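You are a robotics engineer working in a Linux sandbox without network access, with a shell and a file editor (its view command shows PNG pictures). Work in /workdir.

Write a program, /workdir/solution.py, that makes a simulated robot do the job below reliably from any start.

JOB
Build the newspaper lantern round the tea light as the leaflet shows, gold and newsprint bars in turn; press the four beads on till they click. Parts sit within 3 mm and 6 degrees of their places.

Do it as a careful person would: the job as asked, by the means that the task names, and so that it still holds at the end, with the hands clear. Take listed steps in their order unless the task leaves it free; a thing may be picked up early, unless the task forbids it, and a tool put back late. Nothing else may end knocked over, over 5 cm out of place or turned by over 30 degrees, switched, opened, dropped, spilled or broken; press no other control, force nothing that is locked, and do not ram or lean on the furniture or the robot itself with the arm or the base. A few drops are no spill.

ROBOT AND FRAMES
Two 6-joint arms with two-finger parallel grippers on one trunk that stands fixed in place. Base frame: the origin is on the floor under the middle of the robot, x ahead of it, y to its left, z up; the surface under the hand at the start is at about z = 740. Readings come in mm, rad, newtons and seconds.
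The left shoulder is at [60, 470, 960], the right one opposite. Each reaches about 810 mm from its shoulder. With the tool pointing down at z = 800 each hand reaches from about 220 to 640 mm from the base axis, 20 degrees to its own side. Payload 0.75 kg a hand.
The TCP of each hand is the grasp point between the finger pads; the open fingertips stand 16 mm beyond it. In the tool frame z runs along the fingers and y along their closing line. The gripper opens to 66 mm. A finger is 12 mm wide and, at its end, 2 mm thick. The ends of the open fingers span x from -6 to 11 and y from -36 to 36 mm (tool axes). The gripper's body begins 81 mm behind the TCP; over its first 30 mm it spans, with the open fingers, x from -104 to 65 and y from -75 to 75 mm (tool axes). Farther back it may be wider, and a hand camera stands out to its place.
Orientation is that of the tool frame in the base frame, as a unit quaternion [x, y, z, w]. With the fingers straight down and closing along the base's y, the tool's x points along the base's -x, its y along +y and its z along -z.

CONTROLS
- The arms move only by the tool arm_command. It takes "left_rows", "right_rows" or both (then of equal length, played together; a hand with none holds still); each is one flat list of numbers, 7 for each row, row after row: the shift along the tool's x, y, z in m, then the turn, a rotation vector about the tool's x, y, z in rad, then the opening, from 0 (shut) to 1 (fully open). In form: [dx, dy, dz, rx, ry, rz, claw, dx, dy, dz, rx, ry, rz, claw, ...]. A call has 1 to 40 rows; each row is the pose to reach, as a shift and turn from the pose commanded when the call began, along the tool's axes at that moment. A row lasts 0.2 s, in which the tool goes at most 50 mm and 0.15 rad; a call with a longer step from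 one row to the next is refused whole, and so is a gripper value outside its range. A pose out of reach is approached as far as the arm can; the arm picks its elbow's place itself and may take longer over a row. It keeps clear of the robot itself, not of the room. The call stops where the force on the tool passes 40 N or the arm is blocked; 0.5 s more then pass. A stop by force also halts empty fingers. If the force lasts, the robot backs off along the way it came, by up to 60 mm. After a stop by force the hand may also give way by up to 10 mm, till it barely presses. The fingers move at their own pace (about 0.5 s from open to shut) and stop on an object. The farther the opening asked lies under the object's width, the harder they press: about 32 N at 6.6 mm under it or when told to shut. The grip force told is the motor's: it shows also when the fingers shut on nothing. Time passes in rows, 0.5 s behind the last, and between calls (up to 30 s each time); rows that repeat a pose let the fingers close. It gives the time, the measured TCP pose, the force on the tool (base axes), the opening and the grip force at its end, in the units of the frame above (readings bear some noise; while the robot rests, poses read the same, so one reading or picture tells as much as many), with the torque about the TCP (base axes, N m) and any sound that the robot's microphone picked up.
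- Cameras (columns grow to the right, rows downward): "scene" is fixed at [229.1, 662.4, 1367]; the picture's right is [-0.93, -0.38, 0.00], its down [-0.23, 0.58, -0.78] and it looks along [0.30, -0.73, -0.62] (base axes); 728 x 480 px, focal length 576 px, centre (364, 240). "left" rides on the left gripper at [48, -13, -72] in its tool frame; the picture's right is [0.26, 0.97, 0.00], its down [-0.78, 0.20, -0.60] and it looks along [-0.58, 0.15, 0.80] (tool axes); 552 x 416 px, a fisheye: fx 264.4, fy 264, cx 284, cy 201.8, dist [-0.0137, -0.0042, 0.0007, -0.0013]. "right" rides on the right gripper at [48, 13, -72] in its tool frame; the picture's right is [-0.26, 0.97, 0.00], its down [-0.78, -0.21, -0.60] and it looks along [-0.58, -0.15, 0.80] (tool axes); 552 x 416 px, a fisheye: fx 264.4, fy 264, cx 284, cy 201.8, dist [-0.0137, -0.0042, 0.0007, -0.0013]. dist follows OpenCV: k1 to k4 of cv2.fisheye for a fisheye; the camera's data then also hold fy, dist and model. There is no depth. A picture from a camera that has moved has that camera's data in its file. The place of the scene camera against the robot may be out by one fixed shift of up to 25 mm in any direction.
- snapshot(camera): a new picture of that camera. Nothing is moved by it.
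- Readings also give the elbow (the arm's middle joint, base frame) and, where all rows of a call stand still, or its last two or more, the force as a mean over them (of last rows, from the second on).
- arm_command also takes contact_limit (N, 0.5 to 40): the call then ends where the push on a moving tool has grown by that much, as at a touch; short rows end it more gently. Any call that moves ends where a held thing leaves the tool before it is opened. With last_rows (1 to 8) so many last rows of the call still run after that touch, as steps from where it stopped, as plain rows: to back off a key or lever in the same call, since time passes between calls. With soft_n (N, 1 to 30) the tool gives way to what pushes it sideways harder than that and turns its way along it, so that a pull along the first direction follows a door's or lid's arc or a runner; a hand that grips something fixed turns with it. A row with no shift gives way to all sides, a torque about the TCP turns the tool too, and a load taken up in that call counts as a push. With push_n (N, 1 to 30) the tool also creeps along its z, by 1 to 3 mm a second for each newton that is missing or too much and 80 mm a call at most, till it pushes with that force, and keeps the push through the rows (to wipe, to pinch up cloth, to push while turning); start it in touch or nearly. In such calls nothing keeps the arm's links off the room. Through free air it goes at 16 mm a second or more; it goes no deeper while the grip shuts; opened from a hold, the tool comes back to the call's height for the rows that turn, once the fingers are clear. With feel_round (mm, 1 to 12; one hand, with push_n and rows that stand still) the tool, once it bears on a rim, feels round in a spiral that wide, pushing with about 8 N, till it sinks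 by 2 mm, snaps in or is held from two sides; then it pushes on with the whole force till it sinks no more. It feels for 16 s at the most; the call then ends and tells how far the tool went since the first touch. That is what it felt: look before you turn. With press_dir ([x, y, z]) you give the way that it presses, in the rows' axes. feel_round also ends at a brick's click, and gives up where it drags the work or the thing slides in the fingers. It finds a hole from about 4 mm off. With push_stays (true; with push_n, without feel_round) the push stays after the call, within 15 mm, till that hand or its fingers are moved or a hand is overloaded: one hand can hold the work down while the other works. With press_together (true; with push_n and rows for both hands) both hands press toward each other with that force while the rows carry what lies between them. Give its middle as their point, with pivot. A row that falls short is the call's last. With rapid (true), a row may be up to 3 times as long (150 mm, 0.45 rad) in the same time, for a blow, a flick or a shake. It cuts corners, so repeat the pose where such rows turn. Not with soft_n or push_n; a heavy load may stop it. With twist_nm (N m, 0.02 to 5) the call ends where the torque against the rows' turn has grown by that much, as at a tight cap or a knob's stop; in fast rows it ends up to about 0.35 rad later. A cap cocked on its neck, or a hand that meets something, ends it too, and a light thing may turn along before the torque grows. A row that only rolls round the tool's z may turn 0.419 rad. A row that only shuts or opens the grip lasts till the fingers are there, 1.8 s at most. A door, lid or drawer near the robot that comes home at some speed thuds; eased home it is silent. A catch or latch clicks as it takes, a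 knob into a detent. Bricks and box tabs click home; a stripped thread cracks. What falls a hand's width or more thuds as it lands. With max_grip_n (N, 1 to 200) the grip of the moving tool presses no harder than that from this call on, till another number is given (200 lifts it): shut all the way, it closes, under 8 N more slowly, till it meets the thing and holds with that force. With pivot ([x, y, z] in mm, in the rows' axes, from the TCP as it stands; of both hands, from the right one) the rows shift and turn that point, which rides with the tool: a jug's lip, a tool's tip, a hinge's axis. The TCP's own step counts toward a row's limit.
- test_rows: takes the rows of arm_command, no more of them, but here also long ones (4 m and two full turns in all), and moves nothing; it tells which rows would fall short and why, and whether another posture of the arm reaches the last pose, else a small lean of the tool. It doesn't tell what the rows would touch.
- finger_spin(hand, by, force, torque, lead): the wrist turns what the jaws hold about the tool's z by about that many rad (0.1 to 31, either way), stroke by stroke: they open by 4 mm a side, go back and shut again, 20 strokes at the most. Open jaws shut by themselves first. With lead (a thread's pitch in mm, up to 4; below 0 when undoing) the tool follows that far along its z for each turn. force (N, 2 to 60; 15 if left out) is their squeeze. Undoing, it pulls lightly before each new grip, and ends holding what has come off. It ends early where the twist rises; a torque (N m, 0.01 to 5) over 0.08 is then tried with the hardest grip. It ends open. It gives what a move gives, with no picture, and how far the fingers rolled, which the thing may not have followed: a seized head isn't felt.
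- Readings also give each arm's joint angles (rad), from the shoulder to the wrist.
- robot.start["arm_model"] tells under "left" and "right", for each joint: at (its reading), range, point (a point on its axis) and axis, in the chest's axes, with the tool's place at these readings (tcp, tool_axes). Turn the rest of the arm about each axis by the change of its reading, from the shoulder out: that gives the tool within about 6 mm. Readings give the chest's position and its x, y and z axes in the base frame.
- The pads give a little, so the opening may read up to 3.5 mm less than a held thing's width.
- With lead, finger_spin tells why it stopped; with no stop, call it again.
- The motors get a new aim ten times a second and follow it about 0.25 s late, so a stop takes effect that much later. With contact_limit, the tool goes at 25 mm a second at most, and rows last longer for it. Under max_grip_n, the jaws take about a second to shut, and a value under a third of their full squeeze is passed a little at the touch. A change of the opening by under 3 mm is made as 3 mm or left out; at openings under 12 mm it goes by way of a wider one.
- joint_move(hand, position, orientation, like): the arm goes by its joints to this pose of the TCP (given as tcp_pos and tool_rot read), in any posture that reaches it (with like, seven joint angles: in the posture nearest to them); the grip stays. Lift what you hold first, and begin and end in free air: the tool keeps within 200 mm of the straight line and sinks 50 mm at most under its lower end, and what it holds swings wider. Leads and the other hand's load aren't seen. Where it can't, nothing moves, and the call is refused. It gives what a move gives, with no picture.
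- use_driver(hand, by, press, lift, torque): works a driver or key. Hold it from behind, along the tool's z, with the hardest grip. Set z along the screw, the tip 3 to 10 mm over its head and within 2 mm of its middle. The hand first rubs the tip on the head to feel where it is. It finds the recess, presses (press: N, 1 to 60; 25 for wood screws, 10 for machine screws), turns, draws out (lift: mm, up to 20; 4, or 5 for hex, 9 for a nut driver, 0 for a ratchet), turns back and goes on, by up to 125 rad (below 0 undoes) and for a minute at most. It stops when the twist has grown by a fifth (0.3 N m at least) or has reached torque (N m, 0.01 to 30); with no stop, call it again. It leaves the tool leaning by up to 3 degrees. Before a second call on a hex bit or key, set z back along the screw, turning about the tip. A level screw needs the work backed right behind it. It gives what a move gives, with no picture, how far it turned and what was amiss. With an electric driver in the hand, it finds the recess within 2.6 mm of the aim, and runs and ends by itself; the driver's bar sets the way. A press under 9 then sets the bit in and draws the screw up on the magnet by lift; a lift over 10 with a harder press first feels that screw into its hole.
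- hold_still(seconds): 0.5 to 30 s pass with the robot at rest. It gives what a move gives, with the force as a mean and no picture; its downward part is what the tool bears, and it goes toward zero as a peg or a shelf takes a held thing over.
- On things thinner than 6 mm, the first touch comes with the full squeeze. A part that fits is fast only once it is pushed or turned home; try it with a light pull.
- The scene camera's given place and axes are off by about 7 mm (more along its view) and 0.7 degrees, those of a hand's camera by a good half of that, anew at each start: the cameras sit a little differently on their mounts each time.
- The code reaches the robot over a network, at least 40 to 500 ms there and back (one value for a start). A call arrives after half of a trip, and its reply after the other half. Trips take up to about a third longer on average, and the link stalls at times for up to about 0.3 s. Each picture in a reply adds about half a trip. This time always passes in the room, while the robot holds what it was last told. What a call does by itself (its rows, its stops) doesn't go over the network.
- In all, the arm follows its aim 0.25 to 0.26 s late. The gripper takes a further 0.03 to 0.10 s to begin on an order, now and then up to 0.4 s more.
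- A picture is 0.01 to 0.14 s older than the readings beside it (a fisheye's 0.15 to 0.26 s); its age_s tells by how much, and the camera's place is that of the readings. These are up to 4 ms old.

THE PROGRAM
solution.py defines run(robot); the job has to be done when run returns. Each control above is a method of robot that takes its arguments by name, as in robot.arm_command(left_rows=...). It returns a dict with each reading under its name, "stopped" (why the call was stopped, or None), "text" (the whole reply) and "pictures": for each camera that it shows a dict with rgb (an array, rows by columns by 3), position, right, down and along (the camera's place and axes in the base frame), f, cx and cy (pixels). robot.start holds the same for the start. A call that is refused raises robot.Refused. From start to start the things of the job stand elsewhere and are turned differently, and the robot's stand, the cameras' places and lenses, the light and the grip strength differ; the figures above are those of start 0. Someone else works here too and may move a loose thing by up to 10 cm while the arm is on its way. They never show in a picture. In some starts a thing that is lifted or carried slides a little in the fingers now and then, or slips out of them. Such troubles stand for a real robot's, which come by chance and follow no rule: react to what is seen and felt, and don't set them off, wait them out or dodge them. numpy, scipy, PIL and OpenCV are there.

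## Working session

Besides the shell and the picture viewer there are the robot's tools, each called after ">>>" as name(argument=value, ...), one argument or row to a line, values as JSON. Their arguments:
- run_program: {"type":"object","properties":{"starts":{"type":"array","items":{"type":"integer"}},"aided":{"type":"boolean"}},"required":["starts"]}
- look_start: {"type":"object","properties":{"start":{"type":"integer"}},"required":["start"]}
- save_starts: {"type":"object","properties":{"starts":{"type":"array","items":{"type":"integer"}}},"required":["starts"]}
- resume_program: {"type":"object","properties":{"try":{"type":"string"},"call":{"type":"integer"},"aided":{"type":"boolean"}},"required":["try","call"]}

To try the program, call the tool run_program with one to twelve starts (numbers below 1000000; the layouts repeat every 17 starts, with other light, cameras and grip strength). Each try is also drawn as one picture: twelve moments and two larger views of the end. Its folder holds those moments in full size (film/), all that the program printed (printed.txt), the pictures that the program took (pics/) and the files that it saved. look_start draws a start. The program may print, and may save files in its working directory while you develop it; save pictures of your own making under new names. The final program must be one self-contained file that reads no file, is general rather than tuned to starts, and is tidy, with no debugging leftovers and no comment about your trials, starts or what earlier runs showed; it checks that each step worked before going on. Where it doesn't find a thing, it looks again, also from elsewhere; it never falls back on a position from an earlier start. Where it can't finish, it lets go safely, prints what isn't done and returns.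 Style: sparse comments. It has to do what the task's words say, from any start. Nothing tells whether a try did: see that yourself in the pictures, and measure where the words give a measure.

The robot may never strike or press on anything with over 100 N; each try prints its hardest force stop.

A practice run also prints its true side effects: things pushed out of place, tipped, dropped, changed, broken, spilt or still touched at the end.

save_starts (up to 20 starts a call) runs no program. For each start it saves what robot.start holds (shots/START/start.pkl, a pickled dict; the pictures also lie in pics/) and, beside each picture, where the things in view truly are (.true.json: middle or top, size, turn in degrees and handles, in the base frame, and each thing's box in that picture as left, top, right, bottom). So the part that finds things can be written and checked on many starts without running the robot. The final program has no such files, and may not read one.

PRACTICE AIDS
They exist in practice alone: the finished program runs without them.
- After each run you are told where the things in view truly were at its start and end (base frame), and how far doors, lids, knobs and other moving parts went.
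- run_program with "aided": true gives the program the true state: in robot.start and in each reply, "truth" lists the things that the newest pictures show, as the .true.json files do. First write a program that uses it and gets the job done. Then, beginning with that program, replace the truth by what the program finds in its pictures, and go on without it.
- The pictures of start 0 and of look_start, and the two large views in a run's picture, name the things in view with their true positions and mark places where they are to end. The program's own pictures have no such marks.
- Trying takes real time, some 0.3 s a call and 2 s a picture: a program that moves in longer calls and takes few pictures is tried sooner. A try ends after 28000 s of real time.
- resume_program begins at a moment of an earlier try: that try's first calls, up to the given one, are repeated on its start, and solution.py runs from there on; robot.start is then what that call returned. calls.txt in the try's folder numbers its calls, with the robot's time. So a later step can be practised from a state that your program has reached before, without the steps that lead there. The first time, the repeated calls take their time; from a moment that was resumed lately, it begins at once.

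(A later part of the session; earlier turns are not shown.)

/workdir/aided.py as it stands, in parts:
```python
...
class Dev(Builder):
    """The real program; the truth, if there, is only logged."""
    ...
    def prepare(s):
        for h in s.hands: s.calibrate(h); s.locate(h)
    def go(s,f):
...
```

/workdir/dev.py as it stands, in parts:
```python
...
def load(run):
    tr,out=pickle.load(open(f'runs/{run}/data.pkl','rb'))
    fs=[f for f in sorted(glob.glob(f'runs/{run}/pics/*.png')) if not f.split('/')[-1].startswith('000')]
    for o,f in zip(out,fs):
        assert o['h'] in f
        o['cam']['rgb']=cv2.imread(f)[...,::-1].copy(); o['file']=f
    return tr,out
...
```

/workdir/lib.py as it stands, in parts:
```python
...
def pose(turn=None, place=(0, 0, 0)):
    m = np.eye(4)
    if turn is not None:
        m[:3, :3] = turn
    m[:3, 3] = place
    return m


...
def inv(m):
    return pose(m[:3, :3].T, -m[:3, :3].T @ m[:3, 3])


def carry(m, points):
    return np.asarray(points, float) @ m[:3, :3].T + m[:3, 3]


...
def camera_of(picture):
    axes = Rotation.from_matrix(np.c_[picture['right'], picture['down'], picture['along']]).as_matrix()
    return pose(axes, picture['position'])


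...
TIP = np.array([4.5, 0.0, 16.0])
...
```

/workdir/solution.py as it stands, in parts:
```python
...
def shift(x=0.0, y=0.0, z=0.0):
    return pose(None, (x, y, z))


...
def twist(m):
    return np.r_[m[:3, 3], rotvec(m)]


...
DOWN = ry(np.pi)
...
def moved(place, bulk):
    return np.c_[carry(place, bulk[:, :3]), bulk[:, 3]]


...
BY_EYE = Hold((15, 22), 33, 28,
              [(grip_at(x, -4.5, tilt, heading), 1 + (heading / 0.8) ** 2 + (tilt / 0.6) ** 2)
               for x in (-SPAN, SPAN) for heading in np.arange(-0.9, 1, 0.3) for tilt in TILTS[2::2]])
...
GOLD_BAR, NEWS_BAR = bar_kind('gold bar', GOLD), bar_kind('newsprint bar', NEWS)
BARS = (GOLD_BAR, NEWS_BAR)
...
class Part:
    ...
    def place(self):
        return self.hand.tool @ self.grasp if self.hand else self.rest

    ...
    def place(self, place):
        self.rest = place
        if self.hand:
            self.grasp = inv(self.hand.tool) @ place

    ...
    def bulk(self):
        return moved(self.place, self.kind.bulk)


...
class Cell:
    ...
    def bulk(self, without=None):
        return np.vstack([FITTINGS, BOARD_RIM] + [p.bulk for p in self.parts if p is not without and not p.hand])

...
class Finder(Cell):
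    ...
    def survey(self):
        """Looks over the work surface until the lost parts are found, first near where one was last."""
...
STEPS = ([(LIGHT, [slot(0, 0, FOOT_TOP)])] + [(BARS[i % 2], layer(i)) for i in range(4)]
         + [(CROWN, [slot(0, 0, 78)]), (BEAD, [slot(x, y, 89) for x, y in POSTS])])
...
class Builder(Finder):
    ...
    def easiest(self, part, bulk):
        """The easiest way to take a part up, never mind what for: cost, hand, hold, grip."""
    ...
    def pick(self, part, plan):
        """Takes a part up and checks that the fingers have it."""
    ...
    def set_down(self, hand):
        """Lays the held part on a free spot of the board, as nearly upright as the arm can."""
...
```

View /workdir/runs/038_start200/film.png

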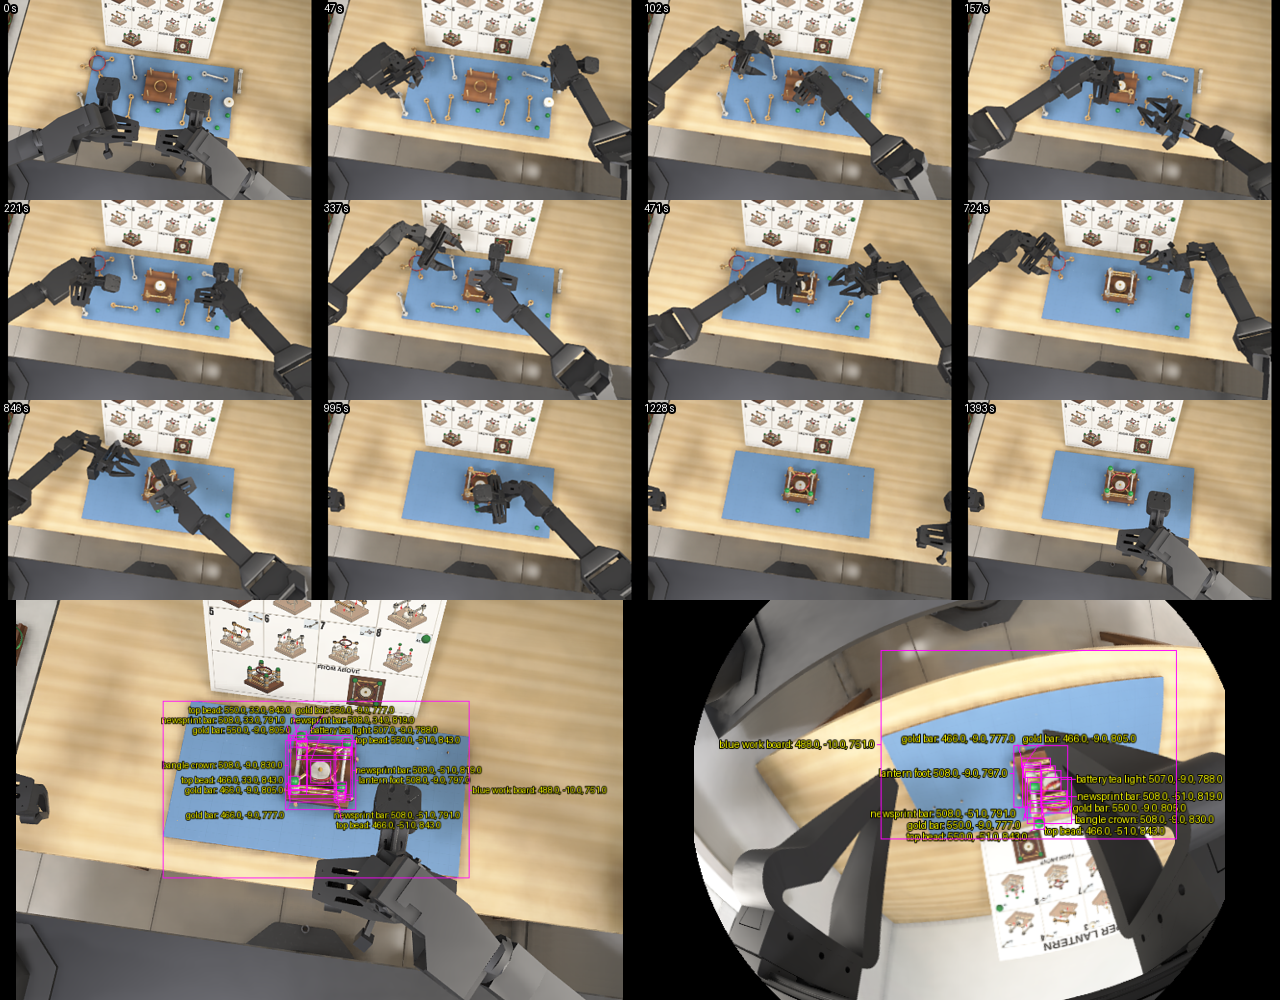

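```bash
cd /workdir; cat runs/038_start200/pics/030_*.json | head -c 900; echo; cat > t70.py <<'E'
import sys,json,glob,numpy as np
from lib import *
np.set_printoptions(precision=0,suppress=True)
run,a,b=sys.argv[1],int(sys.argv[2]),int(sys.argv[3]); S=np.array(eval(sys.argv[4]))
T={int(l.split()[0]):l.split()[1] for l in open(f'runs/{run}/calls.txt') if l[0].isdigit()}
out=[]
for f in sorted(glob.glob(f'runs/{run}/pics/*.json')):
    n=int(f.split('/')[-1][:3]); h=f.split('_')[-1][:-5]
    if not a<=n<=b or h=='scene': continue
    d=json.load(open(f)); d=d.get('camera',d); C=camera_of(d)
    s=1 if h=='left' else -1
    M=pose(Rotation.from_matrix(np.c_[[0.26*s,0.97,0],[-0.78,0.2*s,-0.6],[-0.58,0.15*s,0.8]]).as_matrix(),(48,-13*s,-72))
    t=C@inv(M); p=carry(t,TIP)-S
    if p[2]<135: out.append(f'{n}{h[0]}({p[0]:.0f},{p[1]:.0f},{p[2]:.0f})')
print(' '.join(out))
E
python t70.py 038_start200 0 400 "(508,-10,752)"; cat mont.py
```

```text
10l(-90,110,120) 13l(39,111,113) 15l(55,270,119) 18l(-86,233,129) 21r(-87,-113,123) 24r(42,-119,117) 27r(55,-273,123) 29r(-89,-237,130) 32r(53,-280,70) 34r(49,-344,63) 38r(-41,-241,72) 41r(-44,-303,65) 44r(-24,-264,53) 50r(-26,-267,11) 58l(25,114,96) 59r(-0,-0,43) 62l(25,114,96) 63r(-0,-1,31) 65l(26,115,96) 66r(1,-1,26) 70l(26,115,96) 71r(-0,-2,118) 74l(-108,202,83) 77l(-115,150,80) 79l(-121,176,46) 83l(-122,178,-0) 92l(-45,-1,101) 97l(-47,0,90) 101l(-47,-0,81) 107l(-46,-0,107) 112l(-94,104,43) 115l(-97,105,0) 120l(-94,124,40) 126l(-107,78,131) 129l(-77,241,130) 131r(-60,-197,48) 137r(-60,-196,5) 141r(-72,-177,38) 148r(-102,-242,130) 150r(-101,-122,120) 153r(-85,-106,45) 158r(-83,-108,1) 163r(-44,-129,37) 170r(-109,-108,126) 172r(-103,-240,130) 174r(-52,-125,49) 177r(-52,-126,8) 184r(44,-13,113) 189r(43,-11,102) 192r(43,-11,87) 197r(45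,-12,117) 201r(70,-204,46) 205r(71,-203,3) 212r(2,-45,106) 217r(3,-45,93) 220r(3,-45,83) 226r(3,-44,113) 228l(-110,332,72) 230l(-76,270,72) 233l(-108,300,35) 236l(-102,293,-3) 238l(-102,292,-4) 246l(-11,38,109) 251l(-11,40,95) 257l(-12,39,99) 262l(-12,39,99) 265l(-10,39,88) 270l(-11,40,111) 275l(-96,134,45) 278l(-94,132,5) 283l(-44,-10,101) 289l(-46,-7,94) 292l(-46,-8,82) 297l(-45,-5,104) 300r(-68,-175,50) 306r(-68,-175,10) 314r(44,1,111) 320r(44,1,99) 323r(44,-0,101) 326r(43,-0,88) 331r(45,-0,112) 334r(68,-318,34) 337r(70,-302,-5) 342r(-60,-154,51) 348r(-91,-84,125) 350r(-74,-197,121) 352r(-74,-146,51) 359r(-75,-148,6) 365r(2,-45,106) 370r(1,-46,99) 373r(1,-45,83) 379r(1,-44,108) 383l(23,104,44) 385l(24,103,1) 389l(-35,135,42) 396l(39,114,113) 398l(55,270,118) 400l(12,148,48)
import sys, cv2, numpy as np
def mont(files, cols, out, scale=1.0, labels=None):
    ims=[cv2.imread(f) if isinstance(f,str) else f for f in files]
    h=max(i.shape[0] for i in ims); w=max(i.shape[1] for i in ims)
    rows=(len(ims)+cols-1)//cols
    M=np.zeros((rows*h,cols*w,3),np.uint8)
    for k,i in enumerate(ims):
        i=i.copy()
        if labels: cv2.putText(i,str(labels[k]),(5,20),0,0.7,(0,0,255),2)
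        M[k//cols*h:k//cols*h+i.shape[0],k%cols*w:k%cols*w+i.shape[1]]=i
    if scale!=1: M=cv2.resize(M,None,fx=scale,fy=scale,interpolation=cv2.INTER_AREA if scale<1 else cv2.INTER_CUBIC)
    cv2.imwrite(out,M)
if __name__=='__main__':
    mont(sys.argv[4:],int(sys.argv[2]),sys.argv[1],float(sys.argv[3]),[f.split('/')[-1][:-4] for f in sys.argv[4:]])cat: 'runs/038_start200/pics/030_*.json': No such file or directory
```

```bash
cd /workdir; python t70.py 038_start200 380 480 "(508,-10,752)"; sed -n '381,404p' runs/038_start200/calls.txt | tr '\n' ';'; P=runs/038_start200/pics; python mont.py v/a.png 3 0.85 $P/383_left.png $P/385_left.png $P/389_left.png $P/396_left.png $P/400_left.png $(ls $P/40[1-9]_*.png | head -1)
```

```text
383l(23,104,44) 385l(24,103,1) 389l(-35,135,42) 396l(39,114,113) 398l(55,270,118) 400l(12,148,48) 403l(11,146,5) 410l(3,38,108) 414l(3,40,97) 417l(6,40,87) 422l(4,43,109) 426l(42,286,73) 428l(52,208,64) 432l(29,261,40) 435l(28,260,-2) 439l(-35,-11,103) 442l(-34,-11,92) 445l(-34,-11,80) 450l(-33,-7,102) 455r(67,-134,49) 458r(-14,-103,44) 460r(59,-132,56) 462r(23,-107,48) 465r(51,-111,48) 469r(53,-110,5) 472r(54,-109,45) 476l(-132,64,116) 480r(-41,-44,110)
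381 715.4 s snapshot;382 724.3 s arm_command;383 726.0 s arm_command;384 726.5 s snapshot;385 727.6 s arm_command;386 729.8 s arm_command;387 730.2 s snapshot;388 731.3 s arm_command;389 732.5 s arm_command;390 736.4 s arm_command;391 737.0 s snapshot;392 737.5 s snapshot;393 740.0 s arm_command;394 740.4 s snapshot;395 741.0 s snapshot;396 744.6 s arm_command;397 745.1 s snapshot;398 745.6 s snapshot;399 746.8 s arm_command;400 748.1 s arm_command;401 749.3 s arm_command;402 749.7 s snapshot;403 750.3 s snapshot;404 761.5 s arm_command;
```

View /workdir/v/a.png

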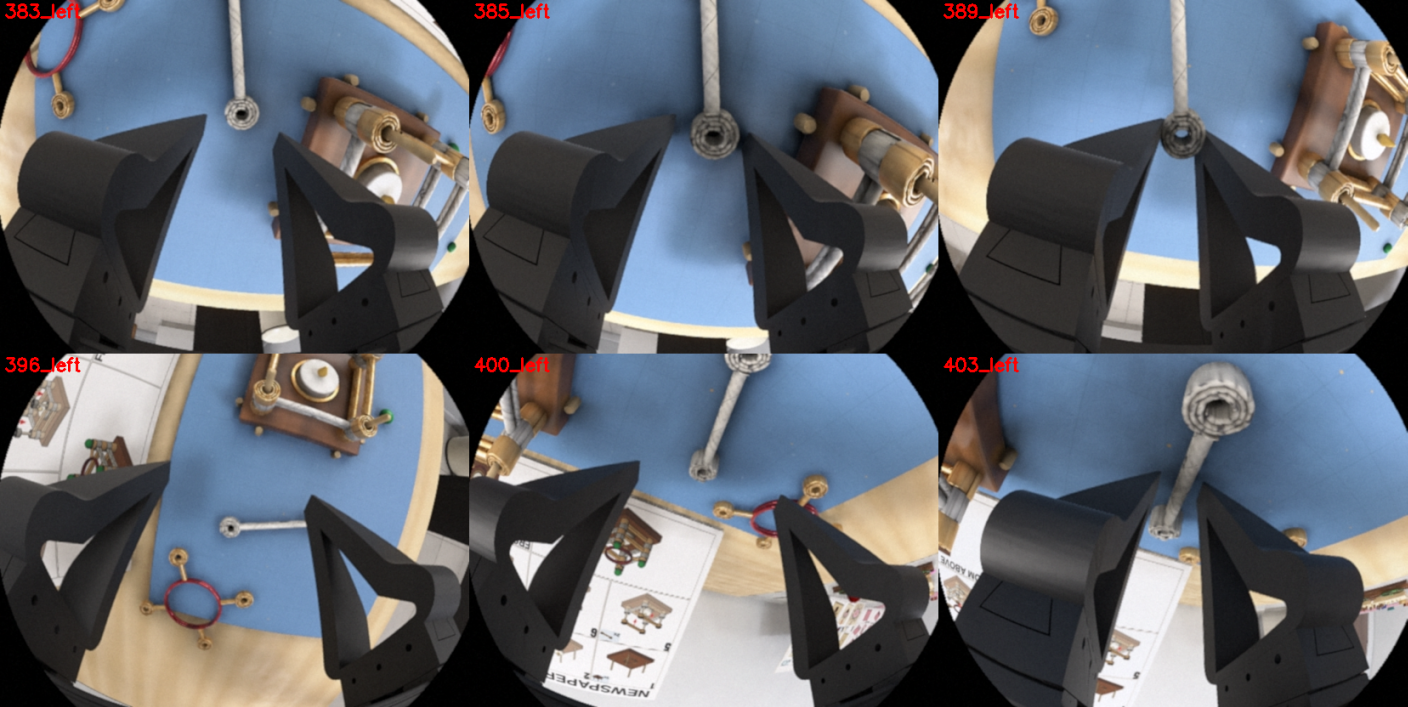

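```bash
cd /workdir; cat > x_eye.py <<'E'
import sys; sys.path.insert(0,'/workdir')
from aided import *
def run(robot):
    b=Dev(robot)
    def job():
        b.prepare(); b.survey()
        part=min([p for p in b.parts if p.kind in BARS],key=lambda p:np.linalg.norm(p.place[:2,3]-(65,117)))
        keep=NEWS_BAR.holds; NEWS_BAR.holds=(BY_EYE,)
        built=[moved(seat,kind.bulk) for kind,seats in STEPS[:4] for seat in seats]
        plan=b.easiest(part,np.vstack([b.bulk()]+built)); NEWS_BAR.holds=keep
        part.goal=STEPS[4][1][0]
        b.pick(part,plan); h=part.hand
        r=b.robot.hold_still(seconds=0.5); print('width',h.width,'force',r[h.name+'_grip_force'],twist(plan[3]@shift(*TIP)@pose(DOWN)))
        try: b.set_down(h)
        except Trouble as t: print(t)
    b.leave=lambda:None
    b.go(job)
E
cp x_eye.py solution.py; grep -h "=====" runs/037_start110/log.txt | sed -n 9p; grep -l "bar [0-9.]* \(left\|right\) 2 " runs/*/log.txt
```

```text
===== newsprint bar 8.1 right 2 [  96.   -290.     -5.     -0.      0.      0.08] [42.    0.   -3.53 -0.   -0.2  -0.  ]
runs/024_start25/log.txt
runs/025_start8/log.txt
runs/027_start40/log.txt
runs/031_start59/log.txt
runs/034_start72/log.txt
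runs/034_start76/log.txt
runs/036_start91/log.txt
runs/037_start110/log.txt
```

>>> run_program(
  starts=[200,13,30,47],
  aided=true,
)

```text
start 200: the program ran to its end; ended at 81 s after 39 calls; force stops 0; side effects: ln bar3 broken; picture: runs/039_start200/film.png
truly, at the start (base frame, mm): battery tea light middle [483.0, -274.0, 770.0], turned -103.0 degrees; gold bar middle [413.0, 95.0, 759.0], turned 0.0 degrees; gold bar middle [450.0, -203.0, 759.0], turned -178.0 degrees; newsprint bar middle [573.0, 107.0, 759.0], turned -163.0 degrees; newsprint bar middle [579.0, -214.0, 759.0], turned 81.0 degrees; gold bar middle [389.0, 166.0, 759.0], turned -152.0 degrees; gold bar middle [423.0, -113.0, 759.0], turned 173.0 degrees; newsprint bar middle [403.0, 276.0, 756.0], turned 29.0 degrees; newsprint bar middle [578.0, -314.0, 750.0], turned 179.0 degrees; bangle crown middle [573.0, 251.0, 756.0], turned -111.0 degrees; top bead middle [560.0, -117.0, 760.0], turned -35.0 degrees; top bead middle [433.0, -275.0, 760.0], turned 47.0 degrees; top bead middle [416.0, -12.0, 760.0], turned -97.0 degrees; top bead middle [381.0, -240.0, 760.0], turned 74.0 degrees; lantern foot middle [508.0, -10.0, 797.0], turned -90.0 degrees; blue work board middle [488.0, -10.0, 751.0], turned -90.0 degrees
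truly, at the end (base frame, mm): battery tea light middle [483.0, -274.0, 770.0], turned -103.0 degrees; gold bar middle [413.0, 95.0, 759.0], turned 0.0 degrees; gold bar middle [450.0, -203.0, 759.0], turned -178.0 degrees; newsprint bar middle [565.0, 141.0, 759.0], turned 111.0 degrees; newsprint bar middle [579.0, -214.0, 759.0], turned 81.0 degrees; gold bar middle [389.0, 166.0, 759.0], turned -152.0 degrees; gold bar middle [423.0, -113.0, 759.0], turned 173.0 degrees; newsprint bar middle [403.0, 276.0, 756.0], turned 29.0 degrees; newsprint bar middle [578.0, -314.0, 750.0], turned 179.0 degrees; bangle crown middle [573.0, 251.0, 756.0], turned -111.0 degrees; top bead middle [560.0, -117.0, 760.0], turned -35.0 degrees; top bead middle [433.0, -275.0, 760.0], turned 47.0 degrees; top bead middle [416.0, -12.0, 760.0], turned -97.0 degrees; top bead middle [381.0, -240.0, 760.0], turned 74.0 degrees; lantern foot middle [508.0, -10.0, 797.0], turned -90.0 degrees; blue work board middle [488.0, -10.0, 751.0], turned -90.0 degrees
width 16.3 force 33.3 [-42.     0.    -3.53  -0.28   0.04   2.83]
a newsprint bar was set down
END ok sim 81 real 109 ['newsprint bar was set down @39']

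start 13: the program ran to its end; ended at 89 s after 42 calls; force stops 0; side effects: none; picture: runs/039_start13/film.png
truly, at the start (base frame, mm): battery tea light middle [483.0, -274.0, 770.0], turned -103.0 degrees; gold bar middle [413.0, 95.0, 759.0], turned 0.0 degrees; gold bar middle [450.0, -203.0, 759.0], turned -178.0 degrees; newsprint bar middle [573.0, 107.0, 759.0], turned -163.0 degrees; newsprint bar middle [579.0, -214.0, 759.0], turned 81.0 degrees; gold bar middle [389.0, 166.0, 759.0], turned -152.0 degrees; gold bar middle [423.0, -113.0, 759.0], turned 173.0 degrees; newsprint bar middle [403.0, 276.0, 756.0], turned 29.0 degrees; newsprint bar middle [578.0, -314.0, 750.0], turned 179.0 degrees; bangle crown middle [573.0, 251.0, 756.0], turned -111.0 degrees; top bead middle [560.0, -117.0, 760.0], turned -35.0 degrees; top bead middle [433.0, -275.0, 760.0], turned 47.0 degrees; top bead middle [416.0, -12.0, 760.0], turned -97.0 degrees; top bead middle [381.0, -240.0, 760.0], turned 74.0 degrees; lantern foot middle [508.0, -10.0, 797.0], turned -90.0 degrees; blue work board middle [488.0, -10.0, 751.0], turned -90.0 degrees
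truly, at the end (base frame, mm): battery tea light middle [483.0, -274.0, 770.0], turned -103.0 degrees; gold bar middle [413.0, 95.0, 759.0], turned 0.0 degrees; gold bar middle [450.0, -203.0, 759.0], turned -178.0 degrees; newsprint bar middle [564.0, 141.0, 759.0], turned 110.0 degrees; newsprint bar middle [579.0, -214.0, 759.0], turned 81.0 degrees; gold bar middle [389.0, 166.0, 759.0], turned -152.0 degrees; gold bar middle [423.0, -113.0, 759.0], turned 173.0 degrees; newsprint bar middle [403.0, 276.0, 756.0], turned 29.0 degrees; newsprint bar middle [578.0, -314.0, 750.0], turned 179.0 degrees; bangle crown middle [573.0, 251.0, 756.0], turned -111.0 degrees; top bead middle [560.0, -117.0, 760.0], turned -35.0 degrees; top bead middle [433.0, -275.0, 760.0], turned 47.0 degrees; top bead middle [416.0, -12.0, 760.0], turned -97.0 degrees; top bead middle [381.0, -240.0, 760.0], turned 74.0 degrees; lantern foot middle [508.0, -10.0, 797.0], turned -90.0 degrees; blue work board middle [488.0, -10.0, 751.0], turned -90.0 degrees
width 17.6 force 24.0 [-42.     0.    -3.53  -0.28   0.04   2.83]
a newsprint bar was set down
END ok sim 89 real 112 ['newsprint bar was set down @42']

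start 30: the program ran to its end; ended at 90 s after 42 calls; force stops 0; side effects: ln bar3 broken; picture: runs/039_start30/film.png
truly, at the start (base frame, mm): battery tea light middle [483.0, -274.0, 770.0], turned -103.0 degrees; gold bar middle [413.0, 95.0, 759.0], turned 0.0 degrees; gold bar middle [450.0, -203.0, 759.0], turned -178.0 degrees; newsprint bar middle [573.0, 107.0, 759.0], turned -163.0 degrees; newsprint bar middle [579.0, -214.0, 759.0], turned 81.0 degrees; gold bar middle [389.0, 166.0, 759.0], turned -152.0 degrees; gold bar middle [423.0, -113.0, 759.0], turned 173.0 degrees; newsprint bar middle [403.0, 276.0, 756.0], turned 29.0 degrees; newsprint bar middle [578.0, -314.0, 750.0], turned 179.0 degrees; bangle crown middle [573.0, 251.0, 756.0], turned -111.0 degrees; top bead middle [560.0, -117.0, 760.0], turned -35.0 degrees; top bead middle [433.0, -275.0, 760.0], turned 47.0 degrees; top bead middle [416.0, -12.0, 760.0], turned -97.0 degrees; top bead middle [381.0, -240.0, 760.0], turned 74.0 degrees; lantern foot middle [508.0, -10.0, 797.0], turned -90.0 degrees; blue work board middle [488.0, -10.0, 751.0], turned -90.0 degrees
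truly, at the end (base frame, mm): battery tea light middle [483.0, -274.0, 770.0], turned -103.0 degrees; gold bar middle [413.0, 95.0, 759.0], turned 0.0 degrees; gold bar middle [450.0, -203.0, 759.0], turned -178.0 degrees; newsprint bar middle [561.0, 141.0, 759.0], turned 108.0 degrees; newsprint bar middle [579.0, -214.0, 759.0], turned 81.0 degrees; gold bar middle [389.0, 166.0, 759.0], turned -152.0 degrees; gold bar middle [423.0, -113.0, 759.0], turned 173.0 degrees; newsprint bar middle [403.0, 276.0, 756.0], turned 29.0 degrees; newsprint bar middle [578.0, -314.0, 750.0], turned 179.0 degrees; bangle crown middle [573.0, 251.0, 756.0], turned -111.0 degrees; top bead middle [560.0, -117.0, 760.0], turned -35.0 degrees; top bead middle [433.0, -275.0, 760.0], turned 47.0 degrees; top bead middle [416.0, -12.0, 760.0], turned -97.0 degrees; top bead middle [381.0, -240.0, 760.0], turned 74.0 degrees; lantern foot middle [508.0, -10.0, 797.0], turned -90.0 degrees; blue work board middle [488.0, -10.0, 751.0], turned -90.0 degrees
width 15.8 force 32.8 [-42.     0.    -3.53  -0.28   0.04   2.83]
a newsprint bar was set down
END ok sim 90 real 120 ['newsprint bar was set down @42']

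start 47: the program ran to its end; ended at 74 s after 31 calls; force stops 0; side effects: none; picture: runs/039_start47/film.png
truly, at the start (base frame, mm): battery tea light middle [483.0, -274.0, 770.0], turned -103.0 degrees; gold bar middle [413.0, 95.0, 759.0], turned 0.0 degrees; gold bar middle [450.0, -203.0, 759.0], turned -178.0 degrees; newsprint bar middle [573.0, 107.0, 759.0], turned -163.0 degrees; newsprint bar middle [579.0, -214.0, 759.0], turned 81.0 degrees; gold bar middle [389.0, 166.0, 759.0], turned -152.0 degrees; gold bar middle [423.0, -113.0, 759.0], turned 173.0 degrees; newsprint bar middle [403.0, 276.0, 756.0], turned 29.0 degrees; newsprint bar middle [578.0, -314.0, 750.0], turned 179.0 degrees; bangle crown middle [573.0, 251.0, 756.0], turned -111.0 degrees; top bead middle [560.0, -117.0, 760.0], turned -35.0 degrees; top bead middle [433.0, -275.0, 760.0], turned 47.0 degrees; top bead middle [416.0, -12.0, 760.0], turned -97.0 degrees; top bead middle [381.0, -240.0, 760.0], turned 74.0 degrees; lantern foot middle [508.0, -10.0, 797.0], turned -90.0 degrees; blue work board middle [488.0, -10.0, 751.0], turned -90.0 degrees
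truly, at the end (base frame, mm): battery tea light middle [483.0, -274.0, 770.0], turned -103.0 degrees; gold bar middle [413.0, 95.0, 759.0], turned 0.0 degrees; gold bar middle [450.0, -203.0, 759.0], turned -178.0 degrees; newsprint bar middle [549.0, 89.0, 759.0], turned -163.0 degrees; newsprint bar middle [579.0, -214.0, 759.0], turned 81.0 degrees; gold bar middle [389.0, 166.0, 759.0], turned -152.0 degrees; gold bar middle [423.0, -113.0, 759.0], turned 173.0 degrees; newsprint bar middle [403.0, 276.0, 756.0], turned 29.0 degrees; newsprint bar middle [578.0, -314.0, 750.0], turned 179.0 degrees; bangle crown middle [573.0, 251.0, 756.0], turned -111.0 degrees; top bead middle [560.0, -117.0, 760.0], turned -35.0 degrees; top bead middle [433.0, -275.0, 760.0], turned 47.0 degrees; top bead middle [416.0, -12.0, 760.0], turned -97.0 degrees; top bead middle [381.0, -240.0, 760.0], turned 74.0 degrees; lantern foot middle [508.0, -10.0, 797.0], turned -90.0 degrees; blue work board middle [488.0, -10.0, 751.0], turned -90.0 degrees
GAVE UP a newsprint bar is not where it was sim 73 real 93 ['newsprint bar is not where it was @31']
```

```bash
cd /workdir; cat > solution.py <<'E'
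def run(robot):
    r=robot.arm_command(left_rows=[0,0,0,0,0,0,0]*5,right_rows=[0,0,0,0,0,0,0]*5)
    open('f.txt','w').write('%s %s\n'%(r['left_grip_force'],r['right_grip_force']))
E
for r in runs/03[1-7]_*; do [ -f $r/log.txt ] && echo -n "$(basename $r): $(grep -A14 'bar [0-9.]* \(left\|right\) 0 ' $r/log.txt | grep shut | awk '{print $2}' | sort | uniq -c | sort -rn | head -1 | awk '{print $2}') eye $(grep -A30 'bar [0-9.]* \(left\|right\) 2 ' $r/log.txt | grep shut | head -1 | awk '{print $2}'); "; done
```

```text
031_start53: 4.8 eye ; 031_start59: 4.8 eye 17.0; 031_start64: 4.9 eye ; 031_start65: 4.7 eye ; 032_start69: 4.9 eye ; 032_start71: 5.0 eye ; 032_start75: 4.9 eye ; 032_start79: 4.8 eye ; 033_start75:  eye ; 034_start72: 4.8 eye 16.5; 034_start73: 4.9 eye ; 034_start76: 4.9 eye 17.9; 034_start79: 4.8 eye ; 035_start100: 5.0 eye ; 035_start101: 5.0 eye ; 035_start85: 4.9 eye ; 035_start95: 4.9 eye ; 036_start91: 5.1 eye 17.6; 036_start94: 4.9 eye ; 036_start96: 4.8 eye ; 036_start97: 4.8 eye ; 037_start103: 4.8 eye ; 037_start104: 4.8 eye ; 037_start110: 5.1 eye 16.8; 037_start114: 5.1 eye ; 
```

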